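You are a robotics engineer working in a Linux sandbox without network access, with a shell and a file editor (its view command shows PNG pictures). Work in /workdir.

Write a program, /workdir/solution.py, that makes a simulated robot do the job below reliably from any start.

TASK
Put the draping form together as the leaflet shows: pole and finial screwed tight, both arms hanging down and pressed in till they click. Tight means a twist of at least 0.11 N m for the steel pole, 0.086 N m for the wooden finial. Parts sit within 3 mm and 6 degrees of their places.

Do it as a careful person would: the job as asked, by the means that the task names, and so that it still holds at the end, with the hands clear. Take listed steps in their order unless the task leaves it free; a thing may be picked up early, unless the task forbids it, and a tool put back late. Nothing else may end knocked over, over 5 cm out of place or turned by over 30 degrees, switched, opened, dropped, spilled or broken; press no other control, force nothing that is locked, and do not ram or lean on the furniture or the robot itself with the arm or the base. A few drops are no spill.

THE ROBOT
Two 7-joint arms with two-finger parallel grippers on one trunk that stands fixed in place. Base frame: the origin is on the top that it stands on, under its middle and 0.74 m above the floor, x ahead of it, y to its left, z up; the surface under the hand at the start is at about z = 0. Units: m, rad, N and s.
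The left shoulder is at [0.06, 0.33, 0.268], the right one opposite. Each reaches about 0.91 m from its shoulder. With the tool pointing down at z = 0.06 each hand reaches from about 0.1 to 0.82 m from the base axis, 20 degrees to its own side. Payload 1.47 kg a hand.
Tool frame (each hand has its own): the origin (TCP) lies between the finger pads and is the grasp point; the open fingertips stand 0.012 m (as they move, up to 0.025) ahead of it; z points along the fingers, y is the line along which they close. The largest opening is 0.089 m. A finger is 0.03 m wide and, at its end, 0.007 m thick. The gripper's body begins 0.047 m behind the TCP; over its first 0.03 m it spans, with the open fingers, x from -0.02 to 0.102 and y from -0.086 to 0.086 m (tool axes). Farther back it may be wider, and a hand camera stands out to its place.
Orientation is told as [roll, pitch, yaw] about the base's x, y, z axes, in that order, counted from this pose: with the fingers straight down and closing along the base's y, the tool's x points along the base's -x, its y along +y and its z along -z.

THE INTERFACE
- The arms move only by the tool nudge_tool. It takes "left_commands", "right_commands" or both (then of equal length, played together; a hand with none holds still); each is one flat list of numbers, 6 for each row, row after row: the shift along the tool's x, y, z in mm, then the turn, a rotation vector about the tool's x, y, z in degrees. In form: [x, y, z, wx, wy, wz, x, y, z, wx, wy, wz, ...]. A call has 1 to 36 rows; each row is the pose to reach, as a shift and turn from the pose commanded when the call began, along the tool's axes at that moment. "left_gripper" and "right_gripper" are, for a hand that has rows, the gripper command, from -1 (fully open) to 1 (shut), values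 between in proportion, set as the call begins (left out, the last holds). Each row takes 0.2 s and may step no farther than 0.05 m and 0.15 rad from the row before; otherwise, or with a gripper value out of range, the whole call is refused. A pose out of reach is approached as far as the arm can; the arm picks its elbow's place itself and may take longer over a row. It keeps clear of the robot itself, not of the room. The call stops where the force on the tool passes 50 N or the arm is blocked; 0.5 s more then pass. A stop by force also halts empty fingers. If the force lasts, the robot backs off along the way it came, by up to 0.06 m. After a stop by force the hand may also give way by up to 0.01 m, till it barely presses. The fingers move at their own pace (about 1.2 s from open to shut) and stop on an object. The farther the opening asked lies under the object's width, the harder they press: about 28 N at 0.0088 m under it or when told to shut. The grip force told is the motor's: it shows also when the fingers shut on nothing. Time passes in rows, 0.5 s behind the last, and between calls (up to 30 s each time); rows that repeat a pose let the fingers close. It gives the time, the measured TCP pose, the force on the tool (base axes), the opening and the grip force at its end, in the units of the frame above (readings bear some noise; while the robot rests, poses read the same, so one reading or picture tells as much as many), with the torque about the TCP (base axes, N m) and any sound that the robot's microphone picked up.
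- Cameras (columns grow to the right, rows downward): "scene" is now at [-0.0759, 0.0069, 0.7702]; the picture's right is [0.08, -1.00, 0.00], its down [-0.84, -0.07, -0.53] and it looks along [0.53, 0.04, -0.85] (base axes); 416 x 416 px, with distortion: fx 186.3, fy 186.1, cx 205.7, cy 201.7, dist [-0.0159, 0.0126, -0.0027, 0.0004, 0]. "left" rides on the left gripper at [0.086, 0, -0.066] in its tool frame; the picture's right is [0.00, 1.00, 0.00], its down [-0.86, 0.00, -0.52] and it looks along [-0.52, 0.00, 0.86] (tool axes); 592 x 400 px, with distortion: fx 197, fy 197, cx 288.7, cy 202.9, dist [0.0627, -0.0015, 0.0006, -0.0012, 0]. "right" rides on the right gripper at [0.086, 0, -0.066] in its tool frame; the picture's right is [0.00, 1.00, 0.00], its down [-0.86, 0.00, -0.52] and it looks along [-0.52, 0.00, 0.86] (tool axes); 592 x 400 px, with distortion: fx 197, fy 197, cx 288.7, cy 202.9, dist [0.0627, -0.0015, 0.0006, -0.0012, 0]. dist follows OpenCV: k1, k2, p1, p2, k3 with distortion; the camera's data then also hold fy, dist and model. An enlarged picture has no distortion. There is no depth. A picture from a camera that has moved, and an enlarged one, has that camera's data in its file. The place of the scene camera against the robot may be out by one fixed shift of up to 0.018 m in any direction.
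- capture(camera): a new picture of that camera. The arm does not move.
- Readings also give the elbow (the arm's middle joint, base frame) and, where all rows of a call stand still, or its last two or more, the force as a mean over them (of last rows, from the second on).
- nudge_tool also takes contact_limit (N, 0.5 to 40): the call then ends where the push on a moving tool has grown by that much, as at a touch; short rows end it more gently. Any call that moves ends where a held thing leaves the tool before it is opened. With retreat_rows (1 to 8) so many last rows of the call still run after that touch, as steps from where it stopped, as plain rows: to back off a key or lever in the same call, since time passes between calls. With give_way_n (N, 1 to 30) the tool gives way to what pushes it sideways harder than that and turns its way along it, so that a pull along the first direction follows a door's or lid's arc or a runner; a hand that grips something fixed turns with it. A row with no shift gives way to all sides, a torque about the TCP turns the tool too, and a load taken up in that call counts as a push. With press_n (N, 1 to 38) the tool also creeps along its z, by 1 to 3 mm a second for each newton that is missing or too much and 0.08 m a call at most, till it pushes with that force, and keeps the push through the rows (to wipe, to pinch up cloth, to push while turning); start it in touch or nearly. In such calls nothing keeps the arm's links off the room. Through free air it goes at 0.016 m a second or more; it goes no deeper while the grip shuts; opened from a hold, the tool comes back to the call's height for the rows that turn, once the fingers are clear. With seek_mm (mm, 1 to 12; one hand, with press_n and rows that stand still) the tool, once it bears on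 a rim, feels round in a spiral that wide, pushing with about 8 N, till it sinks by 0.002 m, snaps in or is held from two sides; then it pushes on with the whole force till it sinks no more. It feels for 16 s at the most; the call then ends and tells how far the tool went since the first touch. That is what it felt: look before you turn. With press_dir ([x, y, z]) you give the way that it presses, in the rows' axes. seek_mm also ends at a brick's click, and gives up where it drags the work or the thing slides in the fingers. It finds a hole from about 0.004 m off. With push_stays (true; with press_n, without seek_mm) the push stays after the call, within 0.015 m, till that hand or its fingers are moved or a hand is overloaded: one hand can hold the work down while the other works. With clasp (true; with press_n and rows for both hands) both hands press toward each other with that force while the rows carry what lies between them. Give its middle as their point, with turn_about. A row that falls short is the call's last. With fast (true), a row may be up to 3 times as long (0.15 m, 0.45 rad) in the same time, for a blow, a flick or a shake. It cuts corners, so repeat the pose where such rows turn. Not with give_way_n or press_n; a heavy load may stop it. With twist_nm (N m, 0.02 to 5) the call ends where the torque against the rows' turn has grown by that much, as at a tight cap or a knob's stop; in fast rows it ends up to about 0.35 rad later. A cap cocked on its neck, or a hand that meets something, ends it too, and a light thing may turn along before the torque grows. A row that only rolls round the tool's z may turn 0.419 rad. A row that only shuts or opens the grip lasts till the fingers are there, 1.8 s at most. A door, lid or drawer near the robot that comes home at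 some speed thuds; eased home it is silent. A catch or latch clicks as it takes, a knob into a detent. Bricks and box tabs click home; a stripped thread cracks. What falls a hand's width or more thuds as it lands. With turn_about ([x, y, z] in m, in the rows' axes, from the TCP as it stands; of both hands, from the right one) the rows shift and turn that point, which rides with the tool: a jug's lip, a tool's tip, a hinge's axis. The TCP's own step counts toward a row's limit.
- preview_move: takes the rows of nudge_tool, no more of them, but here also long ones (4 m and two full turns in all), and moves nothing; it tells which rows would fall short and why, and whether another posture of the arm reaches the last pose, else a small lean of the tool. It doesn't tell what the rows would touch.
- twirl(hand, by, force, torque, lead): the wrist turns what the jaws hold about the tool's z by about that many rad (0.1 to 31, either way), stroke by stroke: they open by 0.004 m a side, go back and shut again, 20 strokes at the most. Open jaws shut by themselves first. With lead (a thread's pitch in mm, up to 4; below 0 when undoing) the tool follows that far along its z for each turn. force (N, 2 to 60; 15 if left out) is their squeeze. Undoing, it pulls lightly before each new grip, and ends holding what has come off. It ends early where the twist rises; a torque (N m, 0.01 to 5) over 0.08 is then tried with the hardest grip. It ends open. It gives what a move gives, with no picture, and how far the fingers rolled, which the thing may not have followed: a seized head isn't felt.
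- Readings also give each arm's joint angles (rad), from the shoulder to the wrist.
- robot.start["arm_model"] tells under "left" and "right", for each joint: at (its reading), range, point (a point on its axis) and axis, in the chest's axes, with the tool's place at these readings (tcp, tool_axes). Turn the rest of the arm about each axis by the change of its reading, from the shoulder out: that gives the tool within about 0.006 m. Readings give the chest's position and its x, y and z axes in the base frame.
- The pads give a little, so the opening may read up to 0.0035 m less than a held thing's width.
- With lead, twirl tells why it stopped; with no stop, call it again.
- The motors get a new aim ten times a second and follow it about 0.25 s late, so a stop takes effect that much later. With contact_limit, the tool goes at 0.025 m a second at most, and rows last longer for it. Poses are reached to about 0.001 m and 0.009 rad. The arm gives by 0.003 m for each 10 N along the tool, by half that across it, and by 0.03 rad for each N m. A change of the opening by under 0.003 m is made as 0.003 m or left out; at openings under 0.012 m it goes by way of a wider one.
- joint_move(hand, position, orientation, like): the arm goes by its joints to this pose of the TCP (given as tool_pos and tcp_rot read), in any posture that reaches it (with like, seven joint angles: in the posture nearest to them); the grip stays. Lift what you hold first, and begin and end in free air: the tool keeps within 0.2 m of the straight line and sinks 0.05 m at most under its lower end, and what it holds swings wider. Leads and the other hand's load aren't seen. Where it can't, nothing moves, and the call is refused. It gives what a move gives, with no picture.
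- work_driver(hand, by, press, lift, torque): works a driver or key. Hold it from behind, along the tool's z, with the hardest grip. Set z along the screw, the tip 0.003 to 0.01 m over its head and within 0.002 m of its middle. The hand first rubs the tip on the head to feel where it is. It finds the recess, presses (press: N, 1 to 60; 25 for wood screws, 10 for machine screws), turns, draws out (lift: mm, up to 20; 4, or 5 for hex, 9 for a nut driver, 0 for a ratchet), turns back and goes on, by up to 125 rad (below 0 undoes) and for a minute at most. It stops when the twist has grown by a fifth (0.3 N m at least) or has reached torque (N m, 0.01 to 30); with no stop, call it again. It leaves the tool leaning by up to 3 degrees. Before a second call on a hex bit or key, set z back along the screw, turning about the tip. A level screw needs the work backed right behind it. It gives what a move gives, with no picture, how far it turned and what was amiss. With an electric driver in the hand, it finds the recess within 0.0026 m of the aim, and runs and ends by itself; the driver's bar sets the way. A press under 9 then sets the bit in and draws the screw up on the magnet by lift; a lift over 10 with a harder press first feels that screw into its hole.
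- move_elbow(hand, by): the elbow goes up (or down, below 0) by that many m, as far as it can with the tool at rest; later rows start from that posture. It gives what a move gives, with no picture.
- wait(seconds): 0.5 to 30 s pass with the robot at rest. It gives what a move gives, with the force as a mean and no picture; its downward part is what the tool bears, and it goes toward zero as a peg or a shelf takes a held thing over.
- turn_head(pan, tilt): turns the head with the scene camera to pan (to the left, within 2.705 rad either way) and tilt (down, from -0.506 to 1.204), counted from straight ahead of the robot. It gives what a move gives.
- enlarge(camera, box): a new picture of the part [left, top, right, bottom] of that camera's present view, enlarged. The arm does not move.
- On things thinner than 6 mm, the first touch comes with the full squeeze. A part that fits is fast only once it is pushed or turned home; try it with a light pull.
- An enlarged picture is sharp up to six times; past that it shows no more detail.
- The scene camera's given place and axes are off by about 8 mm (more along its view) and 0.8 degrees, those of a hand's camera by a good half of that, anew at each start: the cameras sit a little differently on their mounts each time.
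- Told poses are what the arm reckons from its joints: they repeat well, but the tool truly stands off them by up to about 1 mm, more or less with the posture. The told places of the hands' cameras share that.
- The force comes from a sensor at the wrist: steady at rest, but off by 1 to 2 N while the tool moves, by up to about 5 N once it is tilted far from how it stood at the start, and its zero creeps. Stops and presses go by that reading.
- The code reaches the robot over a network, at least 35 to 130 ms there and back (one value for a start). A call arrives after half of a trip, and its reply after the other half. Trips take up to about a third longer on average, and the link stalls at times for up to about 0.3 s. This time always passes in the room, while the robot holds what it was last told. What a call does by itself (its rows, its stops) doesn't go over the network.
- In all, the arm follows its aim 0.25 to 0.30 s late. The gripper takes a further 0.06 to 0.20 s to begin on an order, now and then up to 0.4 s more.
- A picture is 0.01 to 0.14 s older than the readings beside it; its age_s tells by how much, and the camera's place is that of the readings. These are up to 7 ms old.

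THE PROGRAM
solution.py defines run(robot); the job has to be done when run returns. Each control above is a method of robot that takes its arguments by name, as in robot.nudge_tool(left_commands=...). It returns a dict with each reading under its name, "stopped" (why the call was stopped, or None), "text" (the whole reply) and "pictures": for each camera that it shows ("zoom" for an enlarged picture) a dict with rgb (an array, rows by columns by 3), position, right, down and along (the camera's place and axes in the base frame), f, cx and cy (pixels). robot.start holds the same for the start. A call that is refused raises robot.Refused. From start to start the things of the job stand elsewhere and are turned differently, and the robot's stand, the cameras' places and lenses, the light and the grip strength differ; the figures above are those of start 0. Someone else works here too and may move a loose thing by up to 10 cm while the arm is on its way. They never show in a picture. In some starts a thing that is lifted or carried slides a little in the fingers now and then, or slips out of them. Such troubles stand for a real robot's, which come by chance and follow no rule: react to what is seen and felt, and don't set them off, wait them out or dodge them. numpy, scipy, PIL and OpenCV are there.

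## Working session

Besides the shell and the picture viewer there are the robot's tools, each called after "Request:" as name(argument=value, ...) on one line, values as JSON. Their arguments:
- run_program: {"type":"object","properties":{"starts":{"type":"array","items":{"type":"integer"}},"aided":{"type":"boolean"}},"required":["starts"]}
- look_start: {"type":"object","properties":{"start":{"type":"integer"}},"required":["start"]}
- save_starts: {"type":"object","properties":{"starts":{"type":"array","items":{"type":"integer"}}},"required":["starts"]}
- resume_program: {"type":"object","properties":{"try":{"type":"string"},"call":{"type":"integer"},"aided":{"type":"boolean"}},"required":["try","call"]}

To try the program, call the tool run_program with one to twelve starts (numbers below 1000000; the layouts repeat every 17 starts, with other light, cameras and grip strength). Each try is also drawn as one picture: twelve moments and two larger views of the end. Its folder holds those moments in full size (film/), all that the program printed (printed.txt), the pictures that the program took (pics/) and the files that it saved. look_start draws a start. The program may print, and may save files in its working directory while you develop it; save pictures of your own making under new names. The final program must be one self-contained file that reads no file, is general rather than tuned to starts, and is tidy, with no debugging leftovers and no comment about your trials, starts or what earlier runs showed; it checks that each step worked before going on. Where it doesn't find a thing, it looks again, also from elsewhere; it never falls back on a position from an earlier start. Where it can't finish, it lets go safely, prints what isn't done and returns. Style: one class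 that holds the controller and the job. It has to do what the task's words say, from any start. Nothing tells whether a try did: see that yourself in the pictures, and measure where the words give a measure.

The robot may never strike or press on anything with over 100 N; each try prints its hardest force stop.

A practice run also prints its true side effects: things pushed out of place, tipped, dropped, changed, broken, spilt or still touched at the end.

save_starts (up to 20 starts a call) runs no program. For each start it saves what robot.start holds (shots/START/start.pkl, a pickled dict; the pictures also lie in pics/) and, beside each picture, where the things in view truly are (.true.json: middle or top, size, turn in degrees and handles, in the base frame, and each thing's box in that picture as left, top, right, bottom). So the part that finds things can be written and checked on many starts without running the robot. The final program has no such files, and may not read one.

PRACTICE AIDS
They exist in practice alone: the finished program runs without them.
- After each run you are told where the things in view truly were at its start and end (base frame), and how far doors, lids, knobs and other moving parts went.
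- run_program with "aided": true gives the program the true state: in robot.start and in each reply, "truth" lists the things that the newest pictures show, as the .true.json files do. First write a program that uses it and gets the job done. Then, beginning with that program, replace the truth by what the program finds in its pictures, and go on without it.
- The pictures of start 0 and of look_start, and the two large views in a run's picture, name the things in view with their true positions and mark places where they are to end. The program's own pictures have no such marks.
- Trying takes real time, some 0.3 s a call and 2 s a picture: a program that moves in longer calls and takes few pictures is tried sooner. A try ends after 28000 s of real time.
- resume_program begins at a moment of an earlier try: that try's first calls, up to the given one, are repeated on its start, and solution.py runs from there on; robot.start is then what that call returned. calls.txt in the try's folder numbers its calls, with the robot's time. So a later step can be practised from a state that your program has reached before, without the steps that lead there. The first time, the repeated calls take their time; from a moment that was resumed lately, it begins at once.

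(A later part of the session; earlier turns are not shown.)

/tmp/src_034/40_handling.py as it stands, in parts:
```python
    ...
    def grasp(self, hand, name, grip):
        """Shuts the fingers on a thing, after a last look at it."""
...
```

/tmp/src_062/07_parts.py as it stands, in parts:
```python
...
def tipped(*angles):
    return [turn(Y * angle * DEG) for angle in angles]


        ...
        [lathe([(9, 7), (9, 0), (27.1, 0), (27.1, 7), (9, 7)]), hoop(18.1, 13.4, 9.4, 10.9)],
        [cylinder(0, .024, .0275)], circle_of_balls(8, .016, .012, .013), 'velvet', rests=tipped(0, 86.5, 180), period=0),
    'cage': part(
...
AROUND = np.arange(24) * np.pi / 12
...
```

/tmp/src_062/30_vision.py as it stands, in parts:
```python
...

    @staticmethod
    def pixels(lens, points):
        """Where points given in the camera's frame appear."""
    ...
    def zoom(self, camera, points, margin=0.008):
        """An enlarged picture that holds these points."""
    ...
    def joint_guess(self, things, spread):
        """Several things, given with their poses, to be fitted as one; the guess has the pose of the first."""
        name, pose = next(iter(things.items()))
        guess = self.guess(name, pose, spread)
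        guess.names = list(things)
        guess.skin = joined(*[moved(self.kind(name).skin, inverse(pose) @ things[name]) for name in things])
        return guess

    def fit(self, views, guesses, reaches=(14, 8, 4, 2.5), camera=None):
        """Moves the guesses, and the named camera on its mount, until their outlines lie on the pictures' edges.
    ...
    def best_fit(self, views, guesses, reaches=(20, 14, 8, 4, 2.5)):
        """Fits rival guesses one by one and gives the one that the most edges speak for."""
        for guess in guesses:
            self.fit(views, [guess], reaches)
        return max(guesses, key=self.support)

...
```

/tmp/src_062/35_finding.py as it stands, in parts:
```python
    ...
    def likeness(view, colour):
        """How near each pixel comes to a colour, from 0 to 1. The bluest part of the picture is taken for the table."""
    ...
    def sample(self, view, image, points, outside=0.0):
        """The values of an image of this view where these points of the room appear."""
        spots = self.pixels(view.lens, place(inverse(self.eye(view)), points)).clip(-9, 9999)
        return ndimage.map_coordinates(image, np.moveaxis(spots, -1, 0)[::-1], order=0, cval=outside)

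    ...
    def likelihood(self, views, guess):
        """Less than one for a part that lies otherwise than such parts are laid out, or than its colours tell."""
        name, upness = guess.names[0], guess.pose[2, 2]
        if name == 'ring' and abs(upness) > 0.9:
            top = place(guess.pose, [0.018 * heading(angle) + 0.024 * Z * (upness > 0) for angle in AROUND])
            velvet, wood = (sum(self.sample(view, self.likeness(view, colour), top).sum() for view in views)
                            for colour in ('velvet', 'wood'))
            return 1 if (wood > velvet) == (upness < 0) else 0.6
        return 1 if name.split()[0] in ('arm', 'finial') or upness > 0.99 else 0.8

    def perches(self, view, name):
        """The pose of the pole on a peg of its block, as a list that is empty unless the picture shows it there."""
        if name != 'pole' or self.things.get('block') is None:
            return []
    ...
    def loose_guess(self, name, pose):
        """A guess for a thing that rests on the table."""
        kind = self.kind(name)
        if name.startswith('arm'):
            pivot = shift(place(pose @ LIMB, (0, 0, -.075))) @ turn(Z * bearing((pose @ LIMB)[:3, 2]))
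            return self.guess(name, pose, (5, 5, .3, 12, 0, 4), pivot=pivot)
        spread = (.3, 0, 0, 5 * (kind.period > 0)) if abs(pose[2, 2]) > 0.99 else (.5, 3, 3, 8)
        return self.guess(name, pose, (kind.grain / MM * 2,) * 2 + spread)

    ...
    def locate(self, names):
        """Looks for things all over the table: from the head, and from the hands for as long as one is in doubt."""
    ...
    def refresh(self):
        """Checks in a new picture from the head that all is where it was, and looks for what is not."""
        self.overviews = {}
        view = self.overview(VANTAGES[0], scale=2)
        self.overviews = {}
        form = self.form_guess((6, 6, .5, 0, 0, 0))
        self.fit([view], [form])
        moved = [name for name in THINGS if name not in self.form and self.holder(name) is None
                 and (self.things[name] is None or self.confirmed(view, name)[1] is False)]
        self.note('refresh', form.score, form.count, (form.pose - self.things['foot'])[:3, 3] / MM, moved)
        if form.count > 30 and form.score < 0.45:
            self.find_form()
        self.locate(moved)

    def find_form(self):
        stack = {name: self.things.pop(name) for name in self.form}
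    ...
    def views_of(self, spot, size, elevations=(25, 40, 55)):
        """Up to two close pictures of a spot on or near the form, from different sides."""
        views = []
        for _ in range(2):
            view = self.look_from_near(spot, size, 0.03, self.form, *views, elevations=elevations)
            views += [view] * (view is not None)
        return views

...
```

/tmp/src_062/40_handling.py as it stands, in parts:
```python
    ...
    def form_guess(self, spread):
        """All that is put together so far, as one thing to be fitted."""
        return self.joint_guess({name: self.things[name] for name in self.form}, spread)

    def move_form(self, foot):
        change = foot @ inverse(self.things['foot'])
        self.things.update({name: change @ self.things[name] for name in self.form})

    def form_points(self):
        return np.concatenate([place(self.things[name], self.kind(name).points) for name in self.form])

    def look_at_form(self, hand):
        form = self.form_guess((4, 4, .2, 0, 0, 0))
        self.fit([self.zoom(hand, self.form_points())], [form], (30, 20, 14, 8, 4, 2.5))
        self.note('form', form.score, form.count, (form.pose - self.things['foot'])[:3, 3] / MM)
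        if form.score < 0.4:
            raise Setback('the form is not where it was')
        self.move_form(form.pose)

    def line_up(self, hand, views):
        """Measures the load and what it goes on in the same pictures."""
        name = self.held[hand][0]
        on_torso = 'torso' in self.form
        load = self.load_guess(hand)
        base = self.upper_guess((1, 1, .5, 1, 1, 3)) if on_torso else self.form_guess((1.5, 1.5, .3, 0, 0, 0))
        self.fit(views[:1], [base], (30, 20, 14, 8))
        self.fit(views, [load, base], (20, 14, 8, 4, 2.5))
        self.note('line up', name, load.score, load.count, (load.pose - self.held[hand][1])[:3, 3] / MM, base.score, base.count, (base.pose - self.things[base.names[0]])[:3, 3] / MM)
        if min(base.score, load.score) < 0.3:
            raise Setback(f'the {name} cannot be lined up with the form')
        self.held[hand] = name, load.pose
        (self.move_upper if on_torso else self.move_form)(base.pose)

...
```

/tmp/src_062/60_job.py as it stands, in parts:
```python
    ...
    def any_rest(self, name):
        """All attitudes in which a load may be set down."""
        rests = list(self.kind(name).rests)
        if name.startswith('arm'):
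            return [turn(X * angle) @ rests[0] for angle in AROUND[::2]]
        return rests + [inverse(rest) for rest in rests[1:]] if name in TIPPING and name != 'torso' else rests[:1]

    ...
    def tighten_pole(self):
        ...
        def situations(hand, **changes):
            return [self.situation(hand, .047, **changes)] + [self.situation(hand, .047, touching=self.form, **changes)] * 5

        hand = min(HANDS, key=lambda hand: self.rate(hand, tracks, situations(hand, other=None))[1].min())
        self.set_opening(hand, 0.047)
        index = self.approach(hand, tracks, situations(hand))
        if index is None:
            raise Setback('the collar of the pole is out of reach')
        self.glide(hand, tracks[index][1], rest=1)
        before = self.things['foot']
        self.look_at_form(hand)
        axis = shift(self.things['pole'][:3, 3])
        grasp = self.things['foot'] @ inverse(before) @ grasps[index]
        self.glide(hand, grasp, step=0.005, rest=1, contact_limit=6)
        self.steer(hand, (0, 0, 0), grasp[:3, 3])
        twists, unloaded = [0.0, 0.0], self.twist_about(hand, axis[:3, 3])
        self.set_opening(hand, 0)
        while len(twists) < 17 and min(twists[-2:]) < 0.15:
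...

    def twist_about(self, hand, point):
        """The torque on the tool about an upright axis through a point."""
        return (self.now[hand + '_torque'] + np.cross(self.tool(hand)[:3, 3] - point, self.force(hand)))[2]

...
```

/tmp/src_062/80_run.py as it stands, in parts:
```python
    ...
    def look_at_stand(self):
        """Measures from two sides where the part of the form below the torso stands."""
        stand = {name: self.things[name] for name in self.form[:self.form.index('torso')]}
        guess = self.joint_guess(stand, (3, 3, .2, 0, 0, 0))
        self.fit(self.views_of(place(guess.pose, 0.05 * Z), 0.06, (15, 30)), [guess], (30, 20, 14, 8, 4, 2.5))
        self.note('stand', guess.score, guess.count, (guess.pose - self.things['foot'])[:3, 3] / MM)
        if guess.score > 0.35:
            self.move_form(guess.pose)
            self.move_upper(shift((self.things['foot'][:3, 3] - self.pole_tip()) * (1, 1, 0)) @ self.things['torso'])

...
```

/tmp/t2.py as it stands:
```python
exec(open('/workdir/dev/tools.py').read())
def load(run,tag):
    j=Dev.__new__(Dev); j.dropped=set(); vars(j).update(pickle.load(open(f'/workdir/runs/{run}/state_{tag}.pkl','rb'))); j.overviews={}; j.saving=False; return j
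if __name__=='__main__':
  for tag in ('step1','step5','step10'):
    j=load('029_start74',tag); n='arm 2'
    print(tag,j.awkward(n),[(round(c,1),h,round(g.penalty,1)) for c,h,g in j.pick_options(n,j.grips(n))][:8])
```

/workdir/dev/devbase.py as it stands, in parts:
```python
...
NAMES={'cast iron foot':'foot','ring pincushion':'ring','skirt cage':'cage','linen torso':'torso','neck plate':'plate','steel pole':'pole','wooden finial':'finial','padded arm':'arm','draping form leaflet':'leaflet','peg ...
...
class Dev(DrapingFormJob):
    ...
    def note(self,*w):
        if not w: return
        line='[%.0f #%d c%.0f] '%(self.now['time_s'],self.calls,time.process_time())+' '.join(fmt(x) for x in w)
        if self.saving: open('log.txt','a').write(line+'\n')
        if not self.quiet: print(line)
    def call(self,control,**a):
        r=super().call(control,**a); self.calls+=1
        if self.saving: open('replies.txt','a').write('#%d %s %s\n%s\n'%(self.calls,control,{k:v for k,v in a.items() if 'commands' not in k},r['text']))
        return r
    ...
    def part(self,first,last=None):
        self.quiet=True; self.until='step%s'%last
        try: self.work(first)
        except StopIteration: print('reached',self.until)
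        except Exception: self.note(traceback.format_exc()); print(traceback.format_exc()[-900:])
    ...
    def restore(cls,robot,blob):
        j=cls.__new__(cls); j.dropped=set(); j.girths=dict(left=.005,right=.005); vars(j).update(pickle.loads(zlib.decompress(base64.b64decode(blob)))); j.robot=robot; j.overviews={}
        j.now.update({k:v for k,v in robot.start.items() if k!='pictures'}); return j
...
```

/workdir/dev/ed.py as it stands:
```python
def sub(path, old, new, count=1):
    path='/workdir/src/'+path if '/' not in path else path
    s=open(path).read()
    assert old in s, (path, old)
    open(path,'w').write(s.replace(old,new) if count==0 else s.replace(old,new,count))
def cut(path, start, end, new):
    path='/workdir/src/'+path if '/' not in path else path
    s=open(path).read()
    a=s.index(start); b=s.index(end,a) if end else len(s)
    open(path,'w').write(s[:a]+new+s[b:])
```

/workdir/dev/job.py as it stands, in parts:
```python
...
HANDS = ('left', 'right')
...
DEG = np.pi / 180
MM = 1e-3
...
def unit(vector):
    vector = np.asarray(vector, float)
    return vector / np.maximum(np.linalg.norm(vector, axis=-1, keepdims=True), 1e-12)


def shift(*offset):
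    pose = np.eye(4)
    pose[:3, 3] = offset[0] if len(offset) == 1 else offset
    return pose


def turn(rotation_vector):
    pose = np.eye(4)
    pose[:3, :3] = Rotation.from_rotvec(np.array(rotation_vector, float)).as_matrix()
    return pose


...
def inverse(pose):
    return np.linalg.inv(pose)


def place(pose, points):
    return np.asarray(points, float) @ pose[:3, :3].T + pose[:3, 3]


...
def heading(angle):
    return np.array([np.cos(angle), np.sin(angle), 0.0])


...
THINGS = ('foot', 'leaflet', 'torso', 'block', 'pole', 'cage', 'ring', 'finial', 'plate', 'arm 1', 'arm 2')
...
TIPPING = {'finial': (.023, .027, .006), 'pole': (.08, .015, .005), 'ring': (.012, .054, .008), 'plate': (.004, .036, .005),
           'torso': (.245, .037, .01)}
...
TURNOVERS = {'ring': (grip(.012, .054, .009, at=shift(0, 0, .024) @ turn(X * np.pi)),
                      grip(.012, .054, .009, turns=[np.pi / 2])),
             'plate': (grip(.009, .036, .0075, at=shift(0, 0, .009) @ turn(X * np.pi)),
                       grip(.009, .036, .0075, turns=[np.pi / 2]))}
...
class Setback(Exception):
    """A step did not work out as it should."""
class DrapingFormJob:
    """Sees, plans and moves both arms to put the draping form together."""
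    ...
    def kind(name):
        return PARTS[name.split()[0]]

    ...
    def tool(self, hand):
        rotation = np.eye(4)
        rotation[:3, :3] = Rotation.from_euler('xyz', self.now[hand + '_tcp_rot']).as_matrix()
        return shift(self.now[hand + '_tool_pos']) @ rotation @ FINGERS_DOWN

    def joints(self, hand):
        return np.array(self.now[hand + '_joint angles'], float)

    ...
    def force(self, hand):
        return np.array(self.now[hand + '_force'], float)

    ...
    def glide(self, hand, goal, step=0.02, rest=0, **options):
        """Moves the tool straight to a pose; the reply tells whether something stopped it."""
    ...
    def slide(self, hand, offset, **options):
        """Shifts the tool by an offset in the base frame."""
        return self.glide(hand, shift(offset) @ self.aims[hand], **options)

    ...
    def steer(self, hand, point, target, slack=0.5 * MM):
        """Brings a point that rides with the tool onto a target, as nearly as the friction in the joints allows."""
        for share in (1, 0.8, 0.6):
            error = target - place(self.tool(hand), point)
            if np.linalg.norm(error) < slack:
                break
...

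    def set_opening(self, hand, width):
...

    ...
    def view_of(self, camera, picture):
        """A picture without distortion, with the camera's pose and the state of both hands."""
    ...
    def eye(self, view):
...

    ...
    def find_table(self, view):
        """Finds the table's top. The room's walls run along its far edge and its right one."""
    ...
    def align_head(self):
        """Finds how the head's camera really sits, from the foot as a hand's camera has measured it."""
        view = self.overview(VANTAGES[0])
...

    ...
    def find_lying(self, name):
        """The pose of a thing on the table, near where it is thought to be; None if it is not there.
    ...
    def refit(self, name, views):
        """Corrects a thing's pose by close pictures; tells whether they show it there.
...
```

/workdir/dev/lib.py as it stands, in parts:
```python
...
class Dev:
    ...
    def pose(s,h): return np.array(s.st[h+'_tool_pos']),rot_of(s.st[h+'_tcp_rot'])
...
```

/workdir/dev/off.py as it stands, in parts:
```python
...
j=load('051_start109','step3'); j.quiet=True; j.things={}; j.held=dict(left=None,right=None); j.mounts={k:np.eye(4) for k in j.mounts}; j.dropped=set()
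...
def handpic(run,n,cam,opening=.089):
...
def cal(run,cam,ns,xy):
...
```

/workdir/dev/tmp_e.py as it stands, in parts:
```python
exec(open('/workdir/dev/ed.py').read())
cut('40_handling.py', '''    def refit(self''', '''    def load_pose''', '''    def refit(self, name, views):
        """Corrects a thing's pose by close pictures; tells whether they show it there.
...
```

View /tmp/a.png

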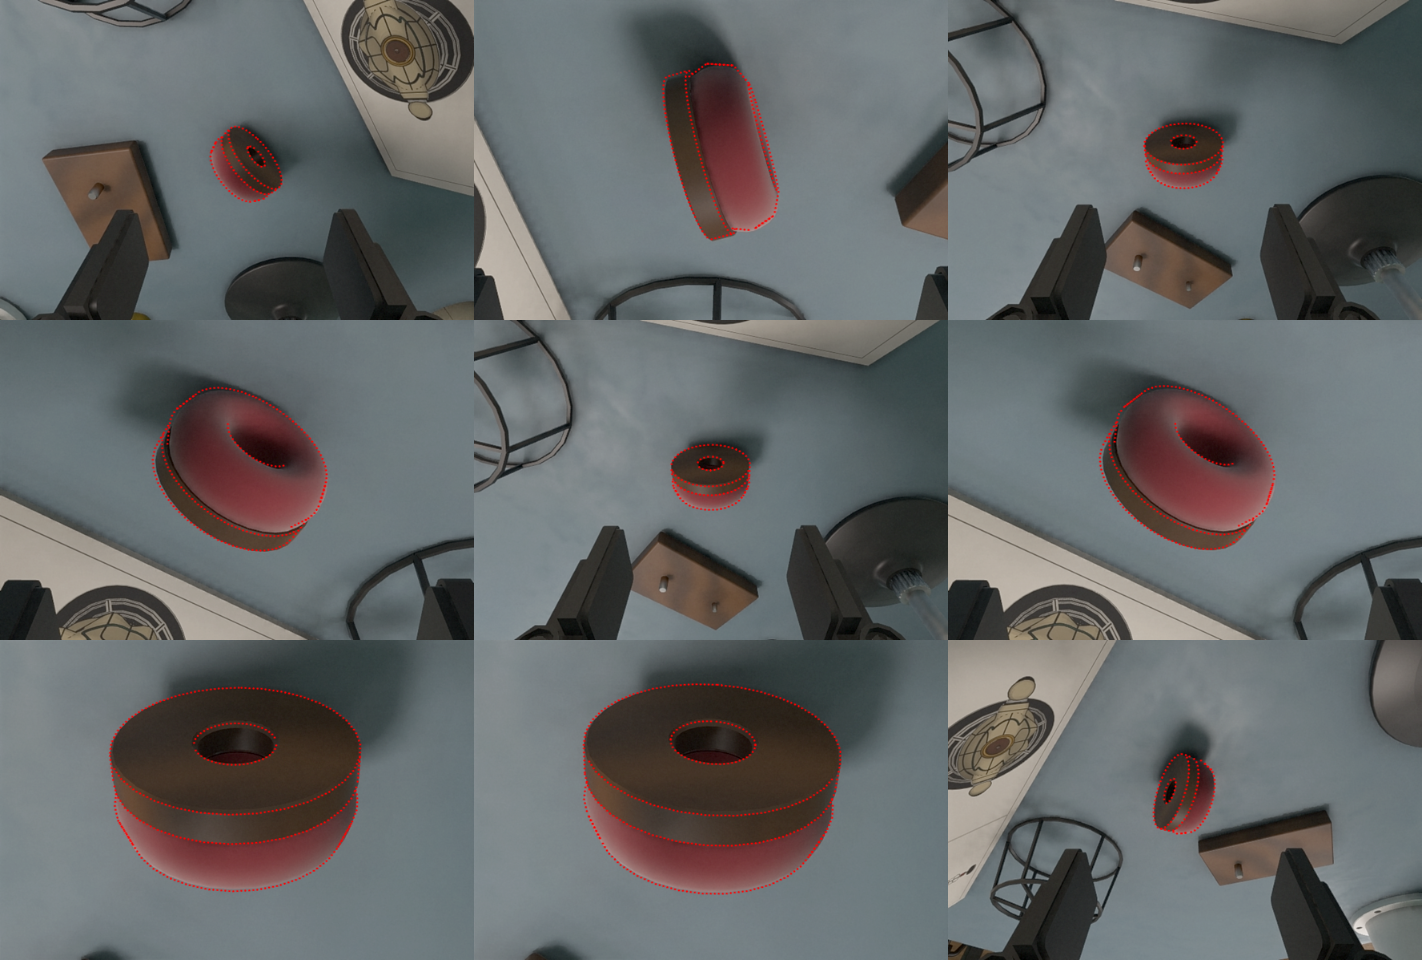

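```bash
cd /workdir; cp -r src /tmp/src_pre063; python3 - <<'E'
exec(open('/workdir/dev/ed.py').read())
# ring on its side
sub('07_parts.py',"rests=tipped(0, 86.5, 180)","rests=tipped(0, 91, 180)")
sub('35_finding.py',"""            return 1 if (wood > velvet) == (upness < 0) else 0.6
""","""            return 1 if (wood > velvet) == (upness < 0) else 0.6
        if name == 'ring':
            crest = place(guess.pose, 0.026 * unit(guess.pose[2, :3] * (1, 1, 0)) + np.outer((0.003, 0.019), Z))
            base, cushion = sum(self.sample(view, self.likeness(view, 'velvet'), crest) for view in views)
            return 0.9 if cushion > base + 0.1 else 0.5
""")
sub('35_finding.py','''        """A guess for a thing that rests on the table."""''','''        """A guess for a thing that rests on the table; on its side, the pincushion gives a little."""''')
sub('35_finding.py',"""        spread = (.3, 0, 0, 5 * (kind.period > 0)) if abs(pose[2, 2]) > 0.99 else (.5, 3, 3, 8)
""","""        spread = ((.3, 0, 0, 5 * (kind.period > 0)) if abs(pose[2, 2]) > 0.99
                  else (3, 5, 5, 8) if name == 'ring' else (.5, 3, 3, 8))
""")
# form that has been shifted
sub('30_vision.py','''    @staticmethod
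    def support(guess):''','''    def track(self, view, guess, reaches):
        """Fits a guess; where that fails, the thing may have been pushed aside, so places all round are tried too."""
        start = dict(vars(guess))
        self.fit([view], [guess], reaches)
        for way in (0.008, 0.016, 0.024):
            if guess.score < 0.55:
                moves = [shift(way * heading(angle)) for angle in AROUND[::2]]
                rival = self.best_fit([view], [
                    SimpleNamespace(**{**start, 'pose': move @ start['pose'], 'pivot': move @ start['pivot']})
                    for move in moves], reaches)
                guess = rival if rival.score > guess.score + 0.1 else guess
        return guess

    @staticmethod
    def support(guess):''')
sub('40_handling.py',"""        form = self.form_guess((4, 4, .2, 0, 0, 0))
        self.fit([self.zoom(hand, self.form_points())], [form], (30, 20, 14, 8, 4, 2.5))
""","""        form = self.track(self.zoom(hand, self.form_points()), self.form_guess((4, 4, .2, 0, 0, 0)))
""")
E
python3 - <<'E'
import json
d=json.load(open('/workdir/shots/126/pics/000_scene.true.json')); print(str(d)[:700])
E
grep -n "look_at_form\|line_up\|look_at_torso\|look_at_stand" src/*.py; cat src/70_arms.py | sed -n 150,299p
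```

```text
{'time_s': 0.0, 'things': [{'name': 'cast iron foot', 'centre': [0.35, 0.102, 0.022], 'size': [0.139, 0.139, 0.043], 'yaw': -86.0, 'tilt': 0, 'foot_top_z': [0.0, 0.043], 'box': [194, 190, 223, 216]}, {'name': 'ring pincushion', 'centre': [0.271, 0.462, 0.012], 'size': [0.054, 0.051, 0.024], 'yaw': 163.0, 'tilt': 0, 'foot_top_z': [0.0, 0.024]}, {'name': 'skirt cage', 'centre': [0.501, 0.416, 0.039], 'size': [0.117, 0.117, 0.079], 'yaw': -114.0, 'tilt': 0, 'foot_top_z': [-0.001, 0.078], 'box': [143, 154, 166, 177]}, {'name': 'linen torso', 'centre': [0.451, -0.097, 0.131], 'size': [0.128, 0.081, 0.262], 'yaw': 17.0, 'tilt': 0, 'foot_top_z': [0.0, 0.262], 'box': [244, 152, 272, 203]}, {'name': 
src/35_finding.py:263:            self.look_at_torso(view.camera)
src/40_handling.py:193:    def look_at_form(self, hand):
src/40_handling.py:200:    def line_up(self, hand, views):
src/60_job.py:85:            self.line_up(hand, [self.zoom(hand, base), self.zoom(hand, [tip, self.load_pose(hand)[:3, 3]], 0.03)])
src/60_job.py:89:            self.line_up(hand, [self.zoom(hand, self.form_points())])
src/60_job.py:164:            self.look_at_form(hand)
src/60_job.py:185:        self.look_at_form(hand)
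src/60_job.py:237:    def look_at_torso(self, hand):
src/60_job.py:262:        self.look_at_torso(hand)
src/60_job.py:313:        self.look_at_torso(hand)
src/60_job.py:322:        self.look_at_torso(hand)
src/70_arms.py:179:    def line_up_peg(self, hand, socket):
src/70_arms.py:185:                    self.look_at_torso(OTHER[hand])
src/70_arms.py:273:        self.line_up_peg(hand, socket)
src/70_arms.py:292:        self.look_at_torso(backer)
src/80_run.py:4:    def look_at_stand(self):
src/80_run.py:22:        self.look_at_stand()
                self.hand_over(hand, GRIPS['limb'][0])

    def present(self, hand, socket, gap, aside=(0, 0)):
        """Brings the held arm's peg on to a socket's axis, with this gap between the shoulders."""
        goal, hold = self.things['torso'] @ socket @ shift(*aside, -gap), self.held[hand][1]
        if self.glide(hand, goal @ inverse(hold), step=0.01, rest=1, contact_limit=5)['stopped']:
            raise Setback('the arm met something on its way to the socket')
        self.steer(hand, place(hold, 0.009 * Z), place(goal, 0.009 * Z), 0.3 * MM)
        if np.linalg.norm((self.load_pose(hand) - goal)[:3, 3]) > 0.0035:
            raise Setback('the socket has turned out of reach')

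    def watch_socket(self, hand, socket, views):
        """Takes a hand's camera to the side of a socket, well round from earlier views; tells whether it got there."""
        seat = self.things['torso'] @ socket
        target = place(seat, -0.005 * Z)
        lookouts = self.lookouts(target, (.15, .2, .26), np.array((5, 20, 35, 50, 65, 80)) * DEG, AROUND)
        eyes = lookouts @ HAND_CAMERA
        sights = eyes[:, :3, 2] @ seat[:3, :3]
        penalties = 12 * np.linalg.norm(eyes[:, :3, 3] - target, axis=1) + 2 * np.abs(sights[:, 2] - 0.35)
        for view in views:
            penalties += 6 * (unit(sights[:, :2]) @ unit(view.told[:3, 2] @ seat[:3, :2])) ** 2
        aslant = (sights[:, 2] > 0.12) & (sights[:, 2] < 0.6)
        return self.move_camera(hand, target, 0.03, lookouts[aslant], self.form, penalties[aslant])

    def joint_view(self, hand, socket):
        """The other hand's picture of a socket and of the shoulder that this hand holds to it."""
        points = (self.things['torso'] @ socket)[:3, 3], place(self.load_pose(hand), -0.015 * Z)
        return self.zoom(OTHER[hand], points, 0.022)

    def line_up_peg(self, hand, socket):
        """Measures the held arm and its socket in the same pictures, which the other hand takes from two sides."""
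        name, views = self.held[hand][0], []
        for gap in (0.018, 0.014):
            if self.watch_socket(OTHER[hand], socket, views):
                if not views:
                    self.look_at_torso(OTHER[hand])
                self.present(hand, socket, gap)
                views.append(self.joint_view(hand, socket))
                hold = self.held[hand][1]
                load = self.best_fit(views, [
                    self.guess(name, hold @ shift(up * MM, 0, out * MM), (1.5, 1.5, 1.5, 1, 1, 2), hand, hold)
                    for up in (0, 2, -2, 4, -4, 6) for out in (0, 2, -2)])
                load = self.best_roll(views, load, 12) if len(views) > 1 else load
                upper = self.upper_guess((1, 1, 1, .8, .8, 1))
                self.fit(views, [load, upper], (20, 14, 8, 4, 2.5))
                self.note('line up', load.score, load.count, upper.score, upper.count, place(inverse(self.things['torso'] @ socket) @ upper.pose @ socket, (0, 0, 0)) / MM, place(inverse(self.held[hand][1]) @ load.pose, (0, 0, 0)) / MM)
                if min(load.score, upper.score) < 0.35:
                    raise Setback(f'{name} cannot be lined up with its socket')
                self.move_upper(upper.pose)
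                self.held[hand] = name, load.pose
        if not views:
            raise Setback(f'the socket for {name} cannot be seen')
        if abs(bearing(self.held[hand][1][2:0:-1, 2])) > 20 * DEG:
            raise Setback(f'{name} sits askew in the fingers')

    def enter_peg(self, hand, socket):
        """Slips the peg lightly into its socket, and sees whether it went in or pushed the torso aside.

        How deep it got on the bevel tells how far off it was, and so where to try next."""
        spots = np.mgrid[-3:3.1:0.25, -3:3.1:0.25].reshape(2, -1).T * MM
        belief = np.exp(-0.5 * ((spots / (1.5 * MM)) ** 2).sum(axis=1))
        for attempt in range(8):
            aside = spots[belief.argmax()]
            self.present(hand, socket, 0.013, aside)
            way = (self.things['torso'] @ socket)[:3, 2]
            self.slide(hand, 0.0095 * way, step=0.002, rest=1, contact_limit=2.5)
            guesses = [self.upper_guess((1, 1, .5, .5, .5, 1), offset=pushed * way) for pushed in (0, 0.003, 0.006)]
            self.move_upper(self.best_fit([self.joint_view(hand, socket)], guesses).pose)
            self.note('entered', aside / MM, (inverse(self.things['torso'] @ socket) @ self.load_pose(hand))[:3, 3] / MM, np.array([g.score for g in guesses]), self.force(hand))
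            offset = (inverse(self.things['torso'] @ socket) @ self.load_pose(hand))[:3, 3] / MM
            gap = -offset[2] if np.linalg.norm(offset[:2]) < 4 else np.inf
            if gap < 6.8 + 0.3 * min(attempt, 4):
                return
            expected = np.interp(np.linalg.norm(spots - aside, axis=1) / MM, (0.4, 0.9, 2.4), (5, 7.2, 9.3))
            belief *= np.exp(-0.5 * ((min(gap, 9.3) - expected) / 0.8) ** 2) + 0.01
            self.slide(hand, -0.006 * way)
        raise Setback(f'the peg of {self.held[hand][0]} did not go into its socket')

    def squeeze(self, hand, seat, most):
        """Pushes along a socket's axis while the other hand pushes back, till the catch snaps; tells whether it did."""
        backer, way = OTHER[hand], seat[:3, 2]
        unloaded = {side: self.force(side) for side in HANDS}
        push = backing = 0.0
        snapped, pushes = False, []
        while not snapped and push < most and len(pushes) < 45 and not (len(pushes) > 5 and 8 < push < pushes[-5] + 1):
            steps = {hand: way * 0.9 * MM,
                     backer: -way * np.clip(0.25 * (0.9 * push + 1.5 * (push > 2) - backing), -1, 1) * MM}
            snapped = self.heard(self.slide_both(steps), 'snap', 'click')
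            push, backing = (unloaded[hand] - self.force(hand)) @ way, (self.force(backer) - unloaded[backer]) @ way
            pushes.append(push)
            self.note('  squeeze', push, backing, (self.force(hand) - unloaded[hand]) @ seat[:3, :3], snapped)
        for _ in range(4):
            if max(push, backing) > 2:
                self.slide_both({hand: -way * push * 0.25 * MM, backer: way * backing * 0.25 * MM})
                push, backing = (unloaded[hand] - self.force(hand)) @ way, (self.force(backer) - unloaded[backer]) @ way
                self.note('  relax', push, backing)
        return snapped

    @staticmethod
    def heard(reply, *sounds):
        return any(sound in line for line in reply['text'].splitlines() if line.startswith('heard') for sound in sounds)

    def mount_arm(self, name, socket):
        if name in self.form:
            return
        if self.pressing is None:
            self.empty_hands()
        if self.holder(name) is None:
            self.pressing = None
            self.inspect(name)
            self.pressing = giver, pick, _, angle = self.plan_pressing(name, socket)
            self.spin_torso(angle)
            self.take(giver, name, pick)
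        giver, _, grip, _ = self.pressing
        hand = OTHER[giver]
        if self.held[giver]:
            self.hand_over(giver, grip)
        if self.approach(hand, *self.press_plan(hand, socket, self.held[hand][1])) is None:
            self.spin_torso(self.plan_spin(hand, socket, [(self.held[hand][1], 0)])[1])
            raise Setback(f'{name} cannot be brought to its socket')
        self.rest(hand)
        self.look_at_load(hand)
        self.present(hand, socket, 0.035)
        self.line_up_peg(hand, socket)
        self.enter_peg(hand, socket)
        self.mark(name + '_offered')
        self.hold_torso(giver)
        self.press_arm(hand, socket)

    def press_arm(self, hand, socket):
        """Presses the arm in till it clicks, lets go, and sees that it hangs there."""
        name, backer = self.held[hand][0], OTHER[hand]
        snapped = self.squeeze(hand, self.things['torso'] @ socket, 39)
        self.note('pressed', snapped, -(inverse(self.things['torso'] @ socket) @ self.load_pose(hand))[2, 3] / MM)
        if not snapped:
            self.slide(hand, -0.012 * (self.things['torso'] @ socket)[:3, 2], step=0.003, contact_limit=4)
            raise Setback(f'{name} did not click')
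        self.held[hand], self.things[name] = None, self.things['torso'] @ socket
        self.form.append(name)
        self.set_opening(hand, self.opening(hand) + 2 * PLAY)
        self.glide(hand, self.aims[hand] @ shift(0, 0, -.07), rest=1)
        self.release_torso(backer)
        self.look_at_torso(backer)
        arm = self.guess(name, self.things[name], (2, 2, 2, 1, 1, 2), pivot=self.things[name])
        self.fit([self.zoom(hand, place(self.things[name], self.kind(name).points))], [arm], (20, 14, 8, 4, 2.5))
        self.note('hangs', arm.score, arm.count, (inverse(self.things[name]) @ arm.pose)[:3, 3] / MM, rotation_vector(inverse(self.things[name]) @ arm.pose) / DEG)
        if arm.score < 0.3:
            self.form.remove(name)
            self.things[name] = self.fallen(name, self.things[name])
            raise Setback(f'{name} did not stay in its socket')
```

```bash
cd /workdir; python3 - <<'E'
exec(open('/workdir/dev/ed.py').read())
cut('30_vision.py','    def track(self','    @staticmethod\n    def support','''    def track(self, views, guess):
        """Fits a guess; where that fails, the thing may have been pushed aside, so places all round are tried too."""
        start, reaches = dict(vars(guess)), (30, 20, 14, 8, 4, 2.5)
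        self.fit(views, [guess], reaches)
        for way in (0.008, 0.016, 0.024):
            if guess.score < 0.55:
                moves = [shift(way * heading(angle)) for angle in AROUND[::2]]
                rival = self.best_fit(views, [
                    SimpleNamespace(**{**start, 'pose': move @ start['pose'], 'pivot': move @ start['pivot']})
                    for move in moves], reaches)
                self.note('tracked', way, guess.score, rival.score, (rival.pose - start['pose'])[:3, 3] / MM)
                guess = rival if rival.score > max(guess.score + 0.1, 0.5) else guess
        return guess

''')
sub('40_handling.py',"self.track(self.zoom(hand, self.form_points()), self","self.track([self.zoom(hand, self.form_points())], self")
sub('40_handling.py',"        if form.score < 0.4:","        if form.score < 0.45:")
sub('40_handling.py',"""        self.fit(views[:1], [base], (30, 20, 14, 8))
""","""        base = self.track(views[:1], base)
""")
sub('40_handling.py',"if min(base.score, load.score) < 0.3:","if base.score < 0.42 or load.score < 0.3:")
sub('80_run.py',"""        guess = self.joint_guess(stand, (3, 3, .2, 0, 0, 0))
        self.fit(self.views_of(place(guess.pose, 0.05 * Z), 0.06, (15, 30)), [guess], (30, 20, 14, 8, 4, 2.5))
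""","""        guess = self.track(self.views_of(place(self.things['foot'], 0.05 * Z), 0.06, (15, 30)),
                           self.joint_guess(stand, (3, 3, .2, 0, 0, 0)))
""")
sub('35_finding.py',"""            self.find_form()
        self.locate(moved)""","""            self.find_form()
        elif form.count > 30 and np.linalg.norm((form.pose - self.things['foot'])[:3, 3]) > 0.007:
            self.move_form(form.pose)
        self.locate(moved)""")
cut('60_job.py',"""        self.glide(hand, tracks[index][1], rest=1)
        before = self.things['foot']""",'    def twist_about','''        for near, grasp in [inverse(self.things['foot']) @ tracks[index][1:3]] * 8:
            self.glide(hand, self.things['foot'] @ near, rest=1)
            self.look_at_form(hand)
            twist = self.wrench(hand, self.things['foot'] @ grasp)
            if twist >= 0.135:
                break
        self.slide(hand, unit(self.tool(hand)[:3, 2] * (-1, -1, 0)) * 0.05 + 0.04 * Z)
        if twist < 0.135:
            raise Setback('the pole did not get tight')

    def wrench(self, hand, grasp):
        """One swing of the hand round the pole, with the collar between the fingers; gives the twist that it reached."""
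        axis = shift(self.things['pole'][:3, 3])
        self.glide(hand, grasp, step=0.005, rest=1, contact_limit=6)
        self.steer(hand, (0, 0, 0), grasp[:3, 3])
        twists, unloaded = [0.0, 0.0], self.twist_about(hand, axis[:3, 3])
        self.set_opening(hand, 0)
        while len(twists) < 17 and min(twists[-2:]) < 0.15:
            self.glide(hand, axis @ turn(-Z * 0.04) @ inverse(axis) @ self.aims[hand], rest=1)
            twists.append(self.twist_about(hand, axis[:3, 3]) - unloaded)
        self.note('collar', np.array(twists), self.force(hand))
        self.set_opening(hand, 0.047)
        return sorted(twists)[-2]

''')
sub('60_job.py',"""        for near, grasp in [inverse(self.things['foot']) @ tracks[index][1:3]] * 8:
""","""        near, grasp = inverse(self.things['foot']) @ np.array(tracks[index][1:3])
        for _ in range(8):
""")
sub('60_job.py','''        """All attitudes in which a load may be set down."""''','''        """All attitudes in which a load may be set down; a disc that leans a little settles by itself."""''')
sub('60_job.py',"""        return rests + [inverse(rest) for rest in rests[1:]] if name in TIPPING""","""        if name in TURNOVERS:
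            rests += tipped(10, 20)
        return rests + [inverse(rest) for rest in rests[1:]] if name in TIPPING""")
E
grep -n "def tighten_pole" -A48 src/60_job.py; python3 dev/build.py dev/devbase.py dev/e8.py; grep -h "stand " runs/05*/log.txt | cut -c1-70 | awk '{print $5}' | sort -n | head -20 | tr '\n' ' '
```

```text
168:    def tighten_pole(self):
169-        """Takes the pole by its collar and swings the hand round it till the twist is well over what is asked."""
170-        axis = shift(self.things['pole'][:3, 3])
171-        swings = [axis @ turn(-Z * angle) @ inverse(axis) for angle in (0, 0.3, 0.6)]
172-        grasps = np.concatenate([self.things['pole'] @ grip.tools for grip in GRIPS['collar']])
173-        away = [unit(grasp[:3, 2] * (-1, -1, 0)) * 0.05 + 0.04 * Z for grasp in grasps]
174-        tracks = [[shift(back) @ grasp, shift(back / 3) @ grasp] + [swing @ grasp for swing in swings]
175-                  + [swings[-1] @ shift(back) @ grasp] for grasp, back in zip(grasps, away)]
176-
177-        def situations(hand, **changes):
178-            return [self.situation(hand, .047, **changes)] + [self.situation(hand, .047, touching=self.form, **changes)] * 5
179-
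180-        hand = min(HANDS, key=lambda hand: self.rate(hand, tracks, situations(hand, other=None))[1].min())
181-        self.set_opening(hand, 0.047)
182-        index = self.approach(hand, tracks, situations(hand))
183-        if index is None:
184-            raise Setback('the collar of the pole is out of reach')
185-        near, grasp = inverse(self.things['foot']) @ np.array(tracks[index][1:3])
186-        for _ in range(8):
187-            self.glide(hand, self.things['foot'] @ near, rest=1)
188-            self.look_at_form(hand)
189-            twist = self.wrench(hand, self.things['foot'] @ grasp)
190-            if twist >= 0.135:
191-                break
192-        self.slide(hand, unit(self.tool(hand)[:3, 2] * (-1, -1, 0)) * 0.05 + 0.04 * Z)
193-        if twist < 0.135:
194-            raise Setback('the pole did not get tight')
195-
196-    def wrench(self, hand, grasp):
197-        """One swing of the hand round the pole, with the collar between the fingers; gives the twist that it reached."""
198-        axis = shift(self.things['pole'][:3, 3])
199-        self.glide(hand, grasp, step=0.005, rest=1, contact_limit=6)
200-        self.steer(hand, (0, 0, 0), grasp[:3, 3])
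201-        twists, unloaded = [0.0, 0.0], self.twist_about(hand, axis[:3, 3])
202-        self.set_opening(hand, 0)
203-        while len(twists) < 17 and min(twists[-2:]) < 0.15:
204-            self.glide(hand, axis @ turn(-Z * 0.04) @ inverse(axis) @ self.aims[hand], rest=1)
205-            twists.append(self.twist_about(hand, axis[:3, 3]) - unloaded)
206-        self.note('collar', np.array(twists), self.force(hand))
207-        self.set_opening(hand, 0.047)
208-        return sorted(twists)[-2]
209-
210-    def twist_about(self, hand, point):
211-        """The torque on the tool about an upright axis through a point."""
212-        return (self.now[hand + '_torque'] + np.cross(self.tool(hand)[:3, 3] - point, self.force(hand)))[2]
213-
214-    def hold_plan(self, hand, grips, **changes):
215-        """Tracks that bring the fingers straight on to the torso, and their situations."""
216-        torso = changes.get('things', self.things)['torso']
0.4981 0.5221 0.5295 0.5368 0.5589 0.5622 0.5632 0.5695 0.5714 0.5714 0.5932 0.5972 0.6079 0.6113 0.6154 0.6177 0.6216 0.6311 0.634 0.6414 
```

```bash
cd /workdir; cat > dev/t29.py <<'E'
exec(open('dev/off.py').read())
import time
def setform(xy):
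    j.things={'foot':shift(*xy,0)}; j.things['pole']=j.things['foot']@shift(0,0,.03); j.form=['foot','pole']
def trial(run,cam,ns,xy,opening,spread):
    for n in ns:
        v=handpic(run,n,cam,opening); setform(xy); t=time.time(); f=j.track([v],j.form_guess(spread))
        print(n,f'{f.score:.2f}/{f.count} ({f.pose[0,3]/MM:.1f},{f.pose[1,3]/MM:.1f}) {time.time()-t:.1f}s')
run='062_start126'
cal(run,'left',(37,41,45,49,53,58,61),(.35,.102)); cal(run,'right',(70,78,81,85,88,92,97),(.35,.102))
trial(run,'left',(380,396),(.347,.103),.04,(4,4,.2,0,0,0))
trial(run,'right',(522,525,637,723,726,742,745),(.349,.102),.054,(1.5,1.5,.3,0,0,0))
trial(run,'right',(522,745),(.355,.112),.054,(1.5,1.5,.3,0,0,0))
T={t['name']:t for t in json.load(open('shots/126/pics/000_scene.true.json'))['things']}
print({k:(v['centre'],v['yaw']) for k,v in T.items()})
setform((.345,.093)); j.dropped={'ring','pole'}; j.table=turn(Z*-np.pi/2)@shift(0,.3,0)
for k,t in T.items():
    n=NAMES[k]
    if n in('leaflet','block','cage','torso'): j.things[n]=shift(*t['centre'][:2],0)@turn(Z*t['yaw']*DEG)
ims=[]
for ns in ((798,802),(892,802),(983,1113),(1092,),(1109,1113),(1128,1132)):
    V=[handpic(run,n,'left',.07 if n!=1092 else 0) for n in ns]; it=iter(V+[None])
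    j.look_from_near=lambda *a,**k: next(it); j.things['ring']=shift(.45,.265,0)
    P=j.find_lying('ring'); print(ns,None if P is None else (np.round(P[:3,3]/MM,1),np.round(P[:3,2],2)))
    if P is not None:
        for n in (1099,1118):
            j.things['ring']=P; print('   refit',n,j.refit('ring',[handpic(run,n,'left',.07)]),np.round(j.things['ring'][:3,3]/MM,1))
run='062_start125'; j.mounts={k:np.eye(4) for k in j.mounts}; j.things={}
cal(run,'left',(39,44,49,52,59,65,68),(.176,.084))
trial(run,'left',(378,402,443),(.175,.085),.04,(4,4,.2,0,0,0))
E
python3 - < dev/t29.py
```

```text
cal left 0.83 [0.3468 0.1028 0.    ] [1.6583 0.7001 1.1484] [-0.421  -0.1464  0.1583]
cal right 0.85 [ 0.3481  0.103  -0.0002] [-1.241   3.3714 -8.1464] [ 0.1887  0.3143 -0.1553]
380 0.85/322 (344.6,93.1) 0.5s
396 0.67/313 (345.3,93.6) 0.4s
522 0.92/110 (343.0,93.2) 0.3s
525 0.92/135 (343.9,92.5) 0.3s
637 0.94/110 (343.9,92.4) 0.2s
723 0.90/106 (343.7,92.9) 0.2s
726 0.91/133 (344.1,92.9) 0.3s
742 0.79/93 (343.9,93.5) 0.2s
745 0.84/126 (344.0,93.6) 0.3s
522 0.92/108 (344.7,93.1) 0.5s
745 0.79/127 (344.3,93.7) 0.5s
{'cast iron foot': ([0.35, 0.102, 0.022], -86.0), 'ring pincushion': ([0.271, 0.462, 0.012], 163.0), 'skirt cage': ([0.501, 0.416, 0.039], -114.0), 'linen torso': ([0.451, -0.097, 0.131], 17.0), 'neck plate': ([0.191, 0.187, 0.005], 3.0), 'steel pole': ([0.351, 0.326, 0.119], -129.0), 'wooden finial': ([0.191, 0.108, 0.015], 58.0), 'padded arm': ([0.196, -0.099, 0.016], 87.0), 'draping form leaflet': ([0.65, 0.35, 0.133], -100.0), 'peg block': ([0.332, 0.303, 0.015], -129.0)}
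(798, 802) (array([457.2, 263.3,  25.8]), array([-1.  , -0.  , -0.09]))
   refit 1099 True [457.4 262.9  25.9]
   refit 1118 True [457.3 263.   25.8]
(892, 802) (array([457.2, 263.2,  26. ]), array([-1.  , -0.  , -0.09]))
   refit 1099 True [457.6 263.1  26. ]
   refit 1118 True [457.5 263.1  26. ]
(983, 1113) (array([457.1, 263.6,  25.4]), array([-1.  , -0.01, -0.09]))
   refit 1099 True [457.1 262.9  25.5]
   refit 1118 True [457.  262.9  25.5]
(1092,) (array([457.6, 261.8,  28.4]), array([-1.  , -0.02, -0.08]))
   refit 1099 True [458.8 262.6  28.4]
   refit 1118 True [458.7 262.7  28.4]
(1109, 1113) (array([457.3, 263.7,  25.2]), array([-1.  , -0.01, -0.09]))
   refit 1099 True [457.  262.9  25.3]
   refit 1118 True [456.9 262.9  25.3]
(1128, 1132) (array([457.4, 263.8,  25. ]), array([-1.  , -0.01, -0.08]))
   refit 1099 True [456.9 262.8  25.1]
   refit 1118 True [456.8 262.8  25.1]
cal left 0.91 [0.1751 0.0853 0.0001] [ -0.208    0.7098 -11.0377] [-0.5757  0.0611  0.0706]
378 0.22/316 (176.4,84.5) 1.2s
402 0.71/223 (188.0,90.3) 0.0s
443 0.73/252 (187.6,90.4) 0.4s
```

Request:
save_starts(starts=[125])

```text
shots/125: start.pkl, pics/000_scene.true.json, pics/000_right.true.json, pics/000_left.true.json
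```

```bash
cd /workdir; grep capture runs/062_start126/calls.txt | tr '\n' ';'; cat dev/build.py; cat dev/e8.py
```

```text
1 0.1 s capture;5 4.7 s capture;9 12.1 s capture;84 117.8 s capture;147 211.9 s capture;169 237.8 s capture;215 307.5 s capture;338 610.9 s capture;342 611.6 s capture;364 640.4 s capture;391 676.8 s capture;519 833.8 s capture;545 870.0 s capture;634 978.4 s capture;676 1033.0 s capture;748 1123.7 s capture;764 1148.7 s capture;801 1198.2 s capture;805 1199.0 s capture;838 1238.0 s capture;853 1264.3 s capture;892 1315.0 s capture;896 1315.7 s capture;929 1356.0 s capture;945 1379.1 s capture;1010 1482.4 s capture;1014 1483.1 s capture;1044 1522.4 s capture;1063 1551.3 s capture;1087 1591.5 s capture;import sys,glob,base64,zlib
parts=[open(f).read() for f in sorted(glob.glob('/workdir/src/*.py'))]
s=''.join(parts)
open('/workdir/dev/job.py','w').write(s)
for f in sys.argv[1:]:
    s+='\n\n'+('STATE=%r\n'%base64.b64encode(zlib.compress(open(f,'rb').read())) if f.endswith('.pkl') else open(f).read())
open('/workdir/solution.py','w').write(s)
compile(s,'solution.py','exec')
def run(robot):
    j=Dev(robot); j.quiet=True
    try: j.work()
    except Exception: j.note(traceback.format_exc()); print(traceback.format_exc()[-900:]); j.mark('crash')
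```

```bash
cd /workdir; cat > dev/mk7.py <<'E'
exec(open('dev/off.py').read())
for s,xy,L,R,now in ((125,(.176,.084),(39,44,49,52,59,65,68),(77,85,88,93,96,101,105),(.188,.090)),(126,(.35,.102),(37,41,45,49,53,58,61),(70,78,81,85,88,92,97),(.348,.102))):
    j.mounts={k:np.eye(4) for k in j.mounts}; j.things={}
    cal(f'062_start{s}','left',L,xy); cal(f'062_start{s}','right',R,xy)
    st=pickle.load(open(f'shots/{s}/start.pkl','rb'))
    k=DrapingFormJob(SimpleNamespace(start=st)); k.mounts=j.mounts; k.find_table(k.view_of('scene',st['pictures']['scene']))
    k.things={'foot':shift(*now,0),'pole':shift(*now,.03)}; k.form=['foot','pole']
    d={a:b for a,b in vars(k).items() if a not in('robot','overviews')}
    for p in d['lenses'].values(): p['rgb']=np.zeros_like(p['rgb'])
    pickle.dump(d,open(f'/tmp/st{s}.pkl','wb'))
E
python3 - < dev/mk7.py
cat > dev/x7.py <<'E'
def run(robot):
    j=Dev.restore(robot,STATE); j.cap=8; j.berths={h:(j.tool(h),j.joints(h)) for h in HANDS}; j.aims={h:j.tool(h) for h in HANDS}
    j.quiet=True; j.lenses['scene']=j.call('capture',camera='scene')['pictures']['scene']
    far=j.things['foot'][0,3]>.3
    keep=dict(j.things)
    if far: j.things.update(foot=shift(.345,.093,0),pole=shift(.345,.093,.03)); j.dropped={'ring'}
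    j.align_head(); j.locate([n for n in THINGS if n not in j.form]); j.things.update(keep)
    j.part(4 if far else 3,5 if far else 4)
E
python3 dev/build.py dev/devbase.py /tmp/st125.pkl dev/x7.py
```

```text
cal left 0.91 [0.1751 0.0853 0.0001] [ -0.208    0.7098 -11.0377] [-0.5757  0.0611  0.0706]
cal right 0.84 [ 0.1757  0.0849 -0.    ] [-2.0939 -2.2008  4.8788] [-0.0521 -0.2285  0.5365]
cal left 0.83 [0.3468 0.1028 0.    ] [1.6583 0.7001 1.1484] [-0.421  -0.1464  0.1583]
cal right 0.85 [ 0.3481  0.103  -0.0002] [-1.241   3.3714 -8.1464] [ 0.1887  0.3143 -0.1553]
```

Request:
resume_program(try="062_start125", call=346)

```text
start 125: the program ran to its end; ended at 1168 s after 511 calls; force stops 0; side effects: none; picture: runs/065_start125/film.png
truly, at the start (base frame, m): cast iron foot middle [0.176, 0.084, 0.022], turned -94.0 degrees; ring pincushion middle [0.377, 0.151, 0.012], turned -116.0 degrees; skirt cage middle [0.409, 0.381, 0.039], turned -135.0 degrees; linen torso middle [0.367, -0.108, 0.131], turned -105.0 degrees; neck plate middle [0.144, -0.045, 0.005], turned 148.0 degrees; steel pole middle [0.246, 0.294, 0.119], turned -137.0 degrees; padded arm middle [0.112, -0.236, 0.016], turned 81.0 degrees; padded arm middle [0.185, -0.156, 0.016], turned 94.0 degrees; draping form leaflet middle [0.628, 0.2, 0.133], turned -114.0 degrees; peg block middle [0.224, 0.273, 0.015], turned -137.0 degrees
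truly, at the end (base frame, m): cast iron foot middle [0.188, 0.089, 0.022], turned -93.0 degrees; ring pincushion middle [0.188, 0.09, 0.058], turned 170.0 degrees; skirt cage middle [0.409, 0.381, 0.039], turned -135.0 degrees; linen torso middle [0.367, -0.108, 0.131], turned -105.0 degrees; steel pole middle [0.188, 0.089, 0.133], turned -126.0 degrees; wooden finial middle [0.361, 0.062, 0.021], turned 111.0 degrees; padded arm middle [0.446, -0.228, 0.01], turned 56.0 degrees; padded arm middle [0.185, -0.156, 0.016], turned 94.0 degrees; peg block middle [0.224, 0.273, 0.015], turned -137.0 degrees
tightening the pole: the pole did not get tight
tightening the pole: the pole did not get tight
reached step4
```

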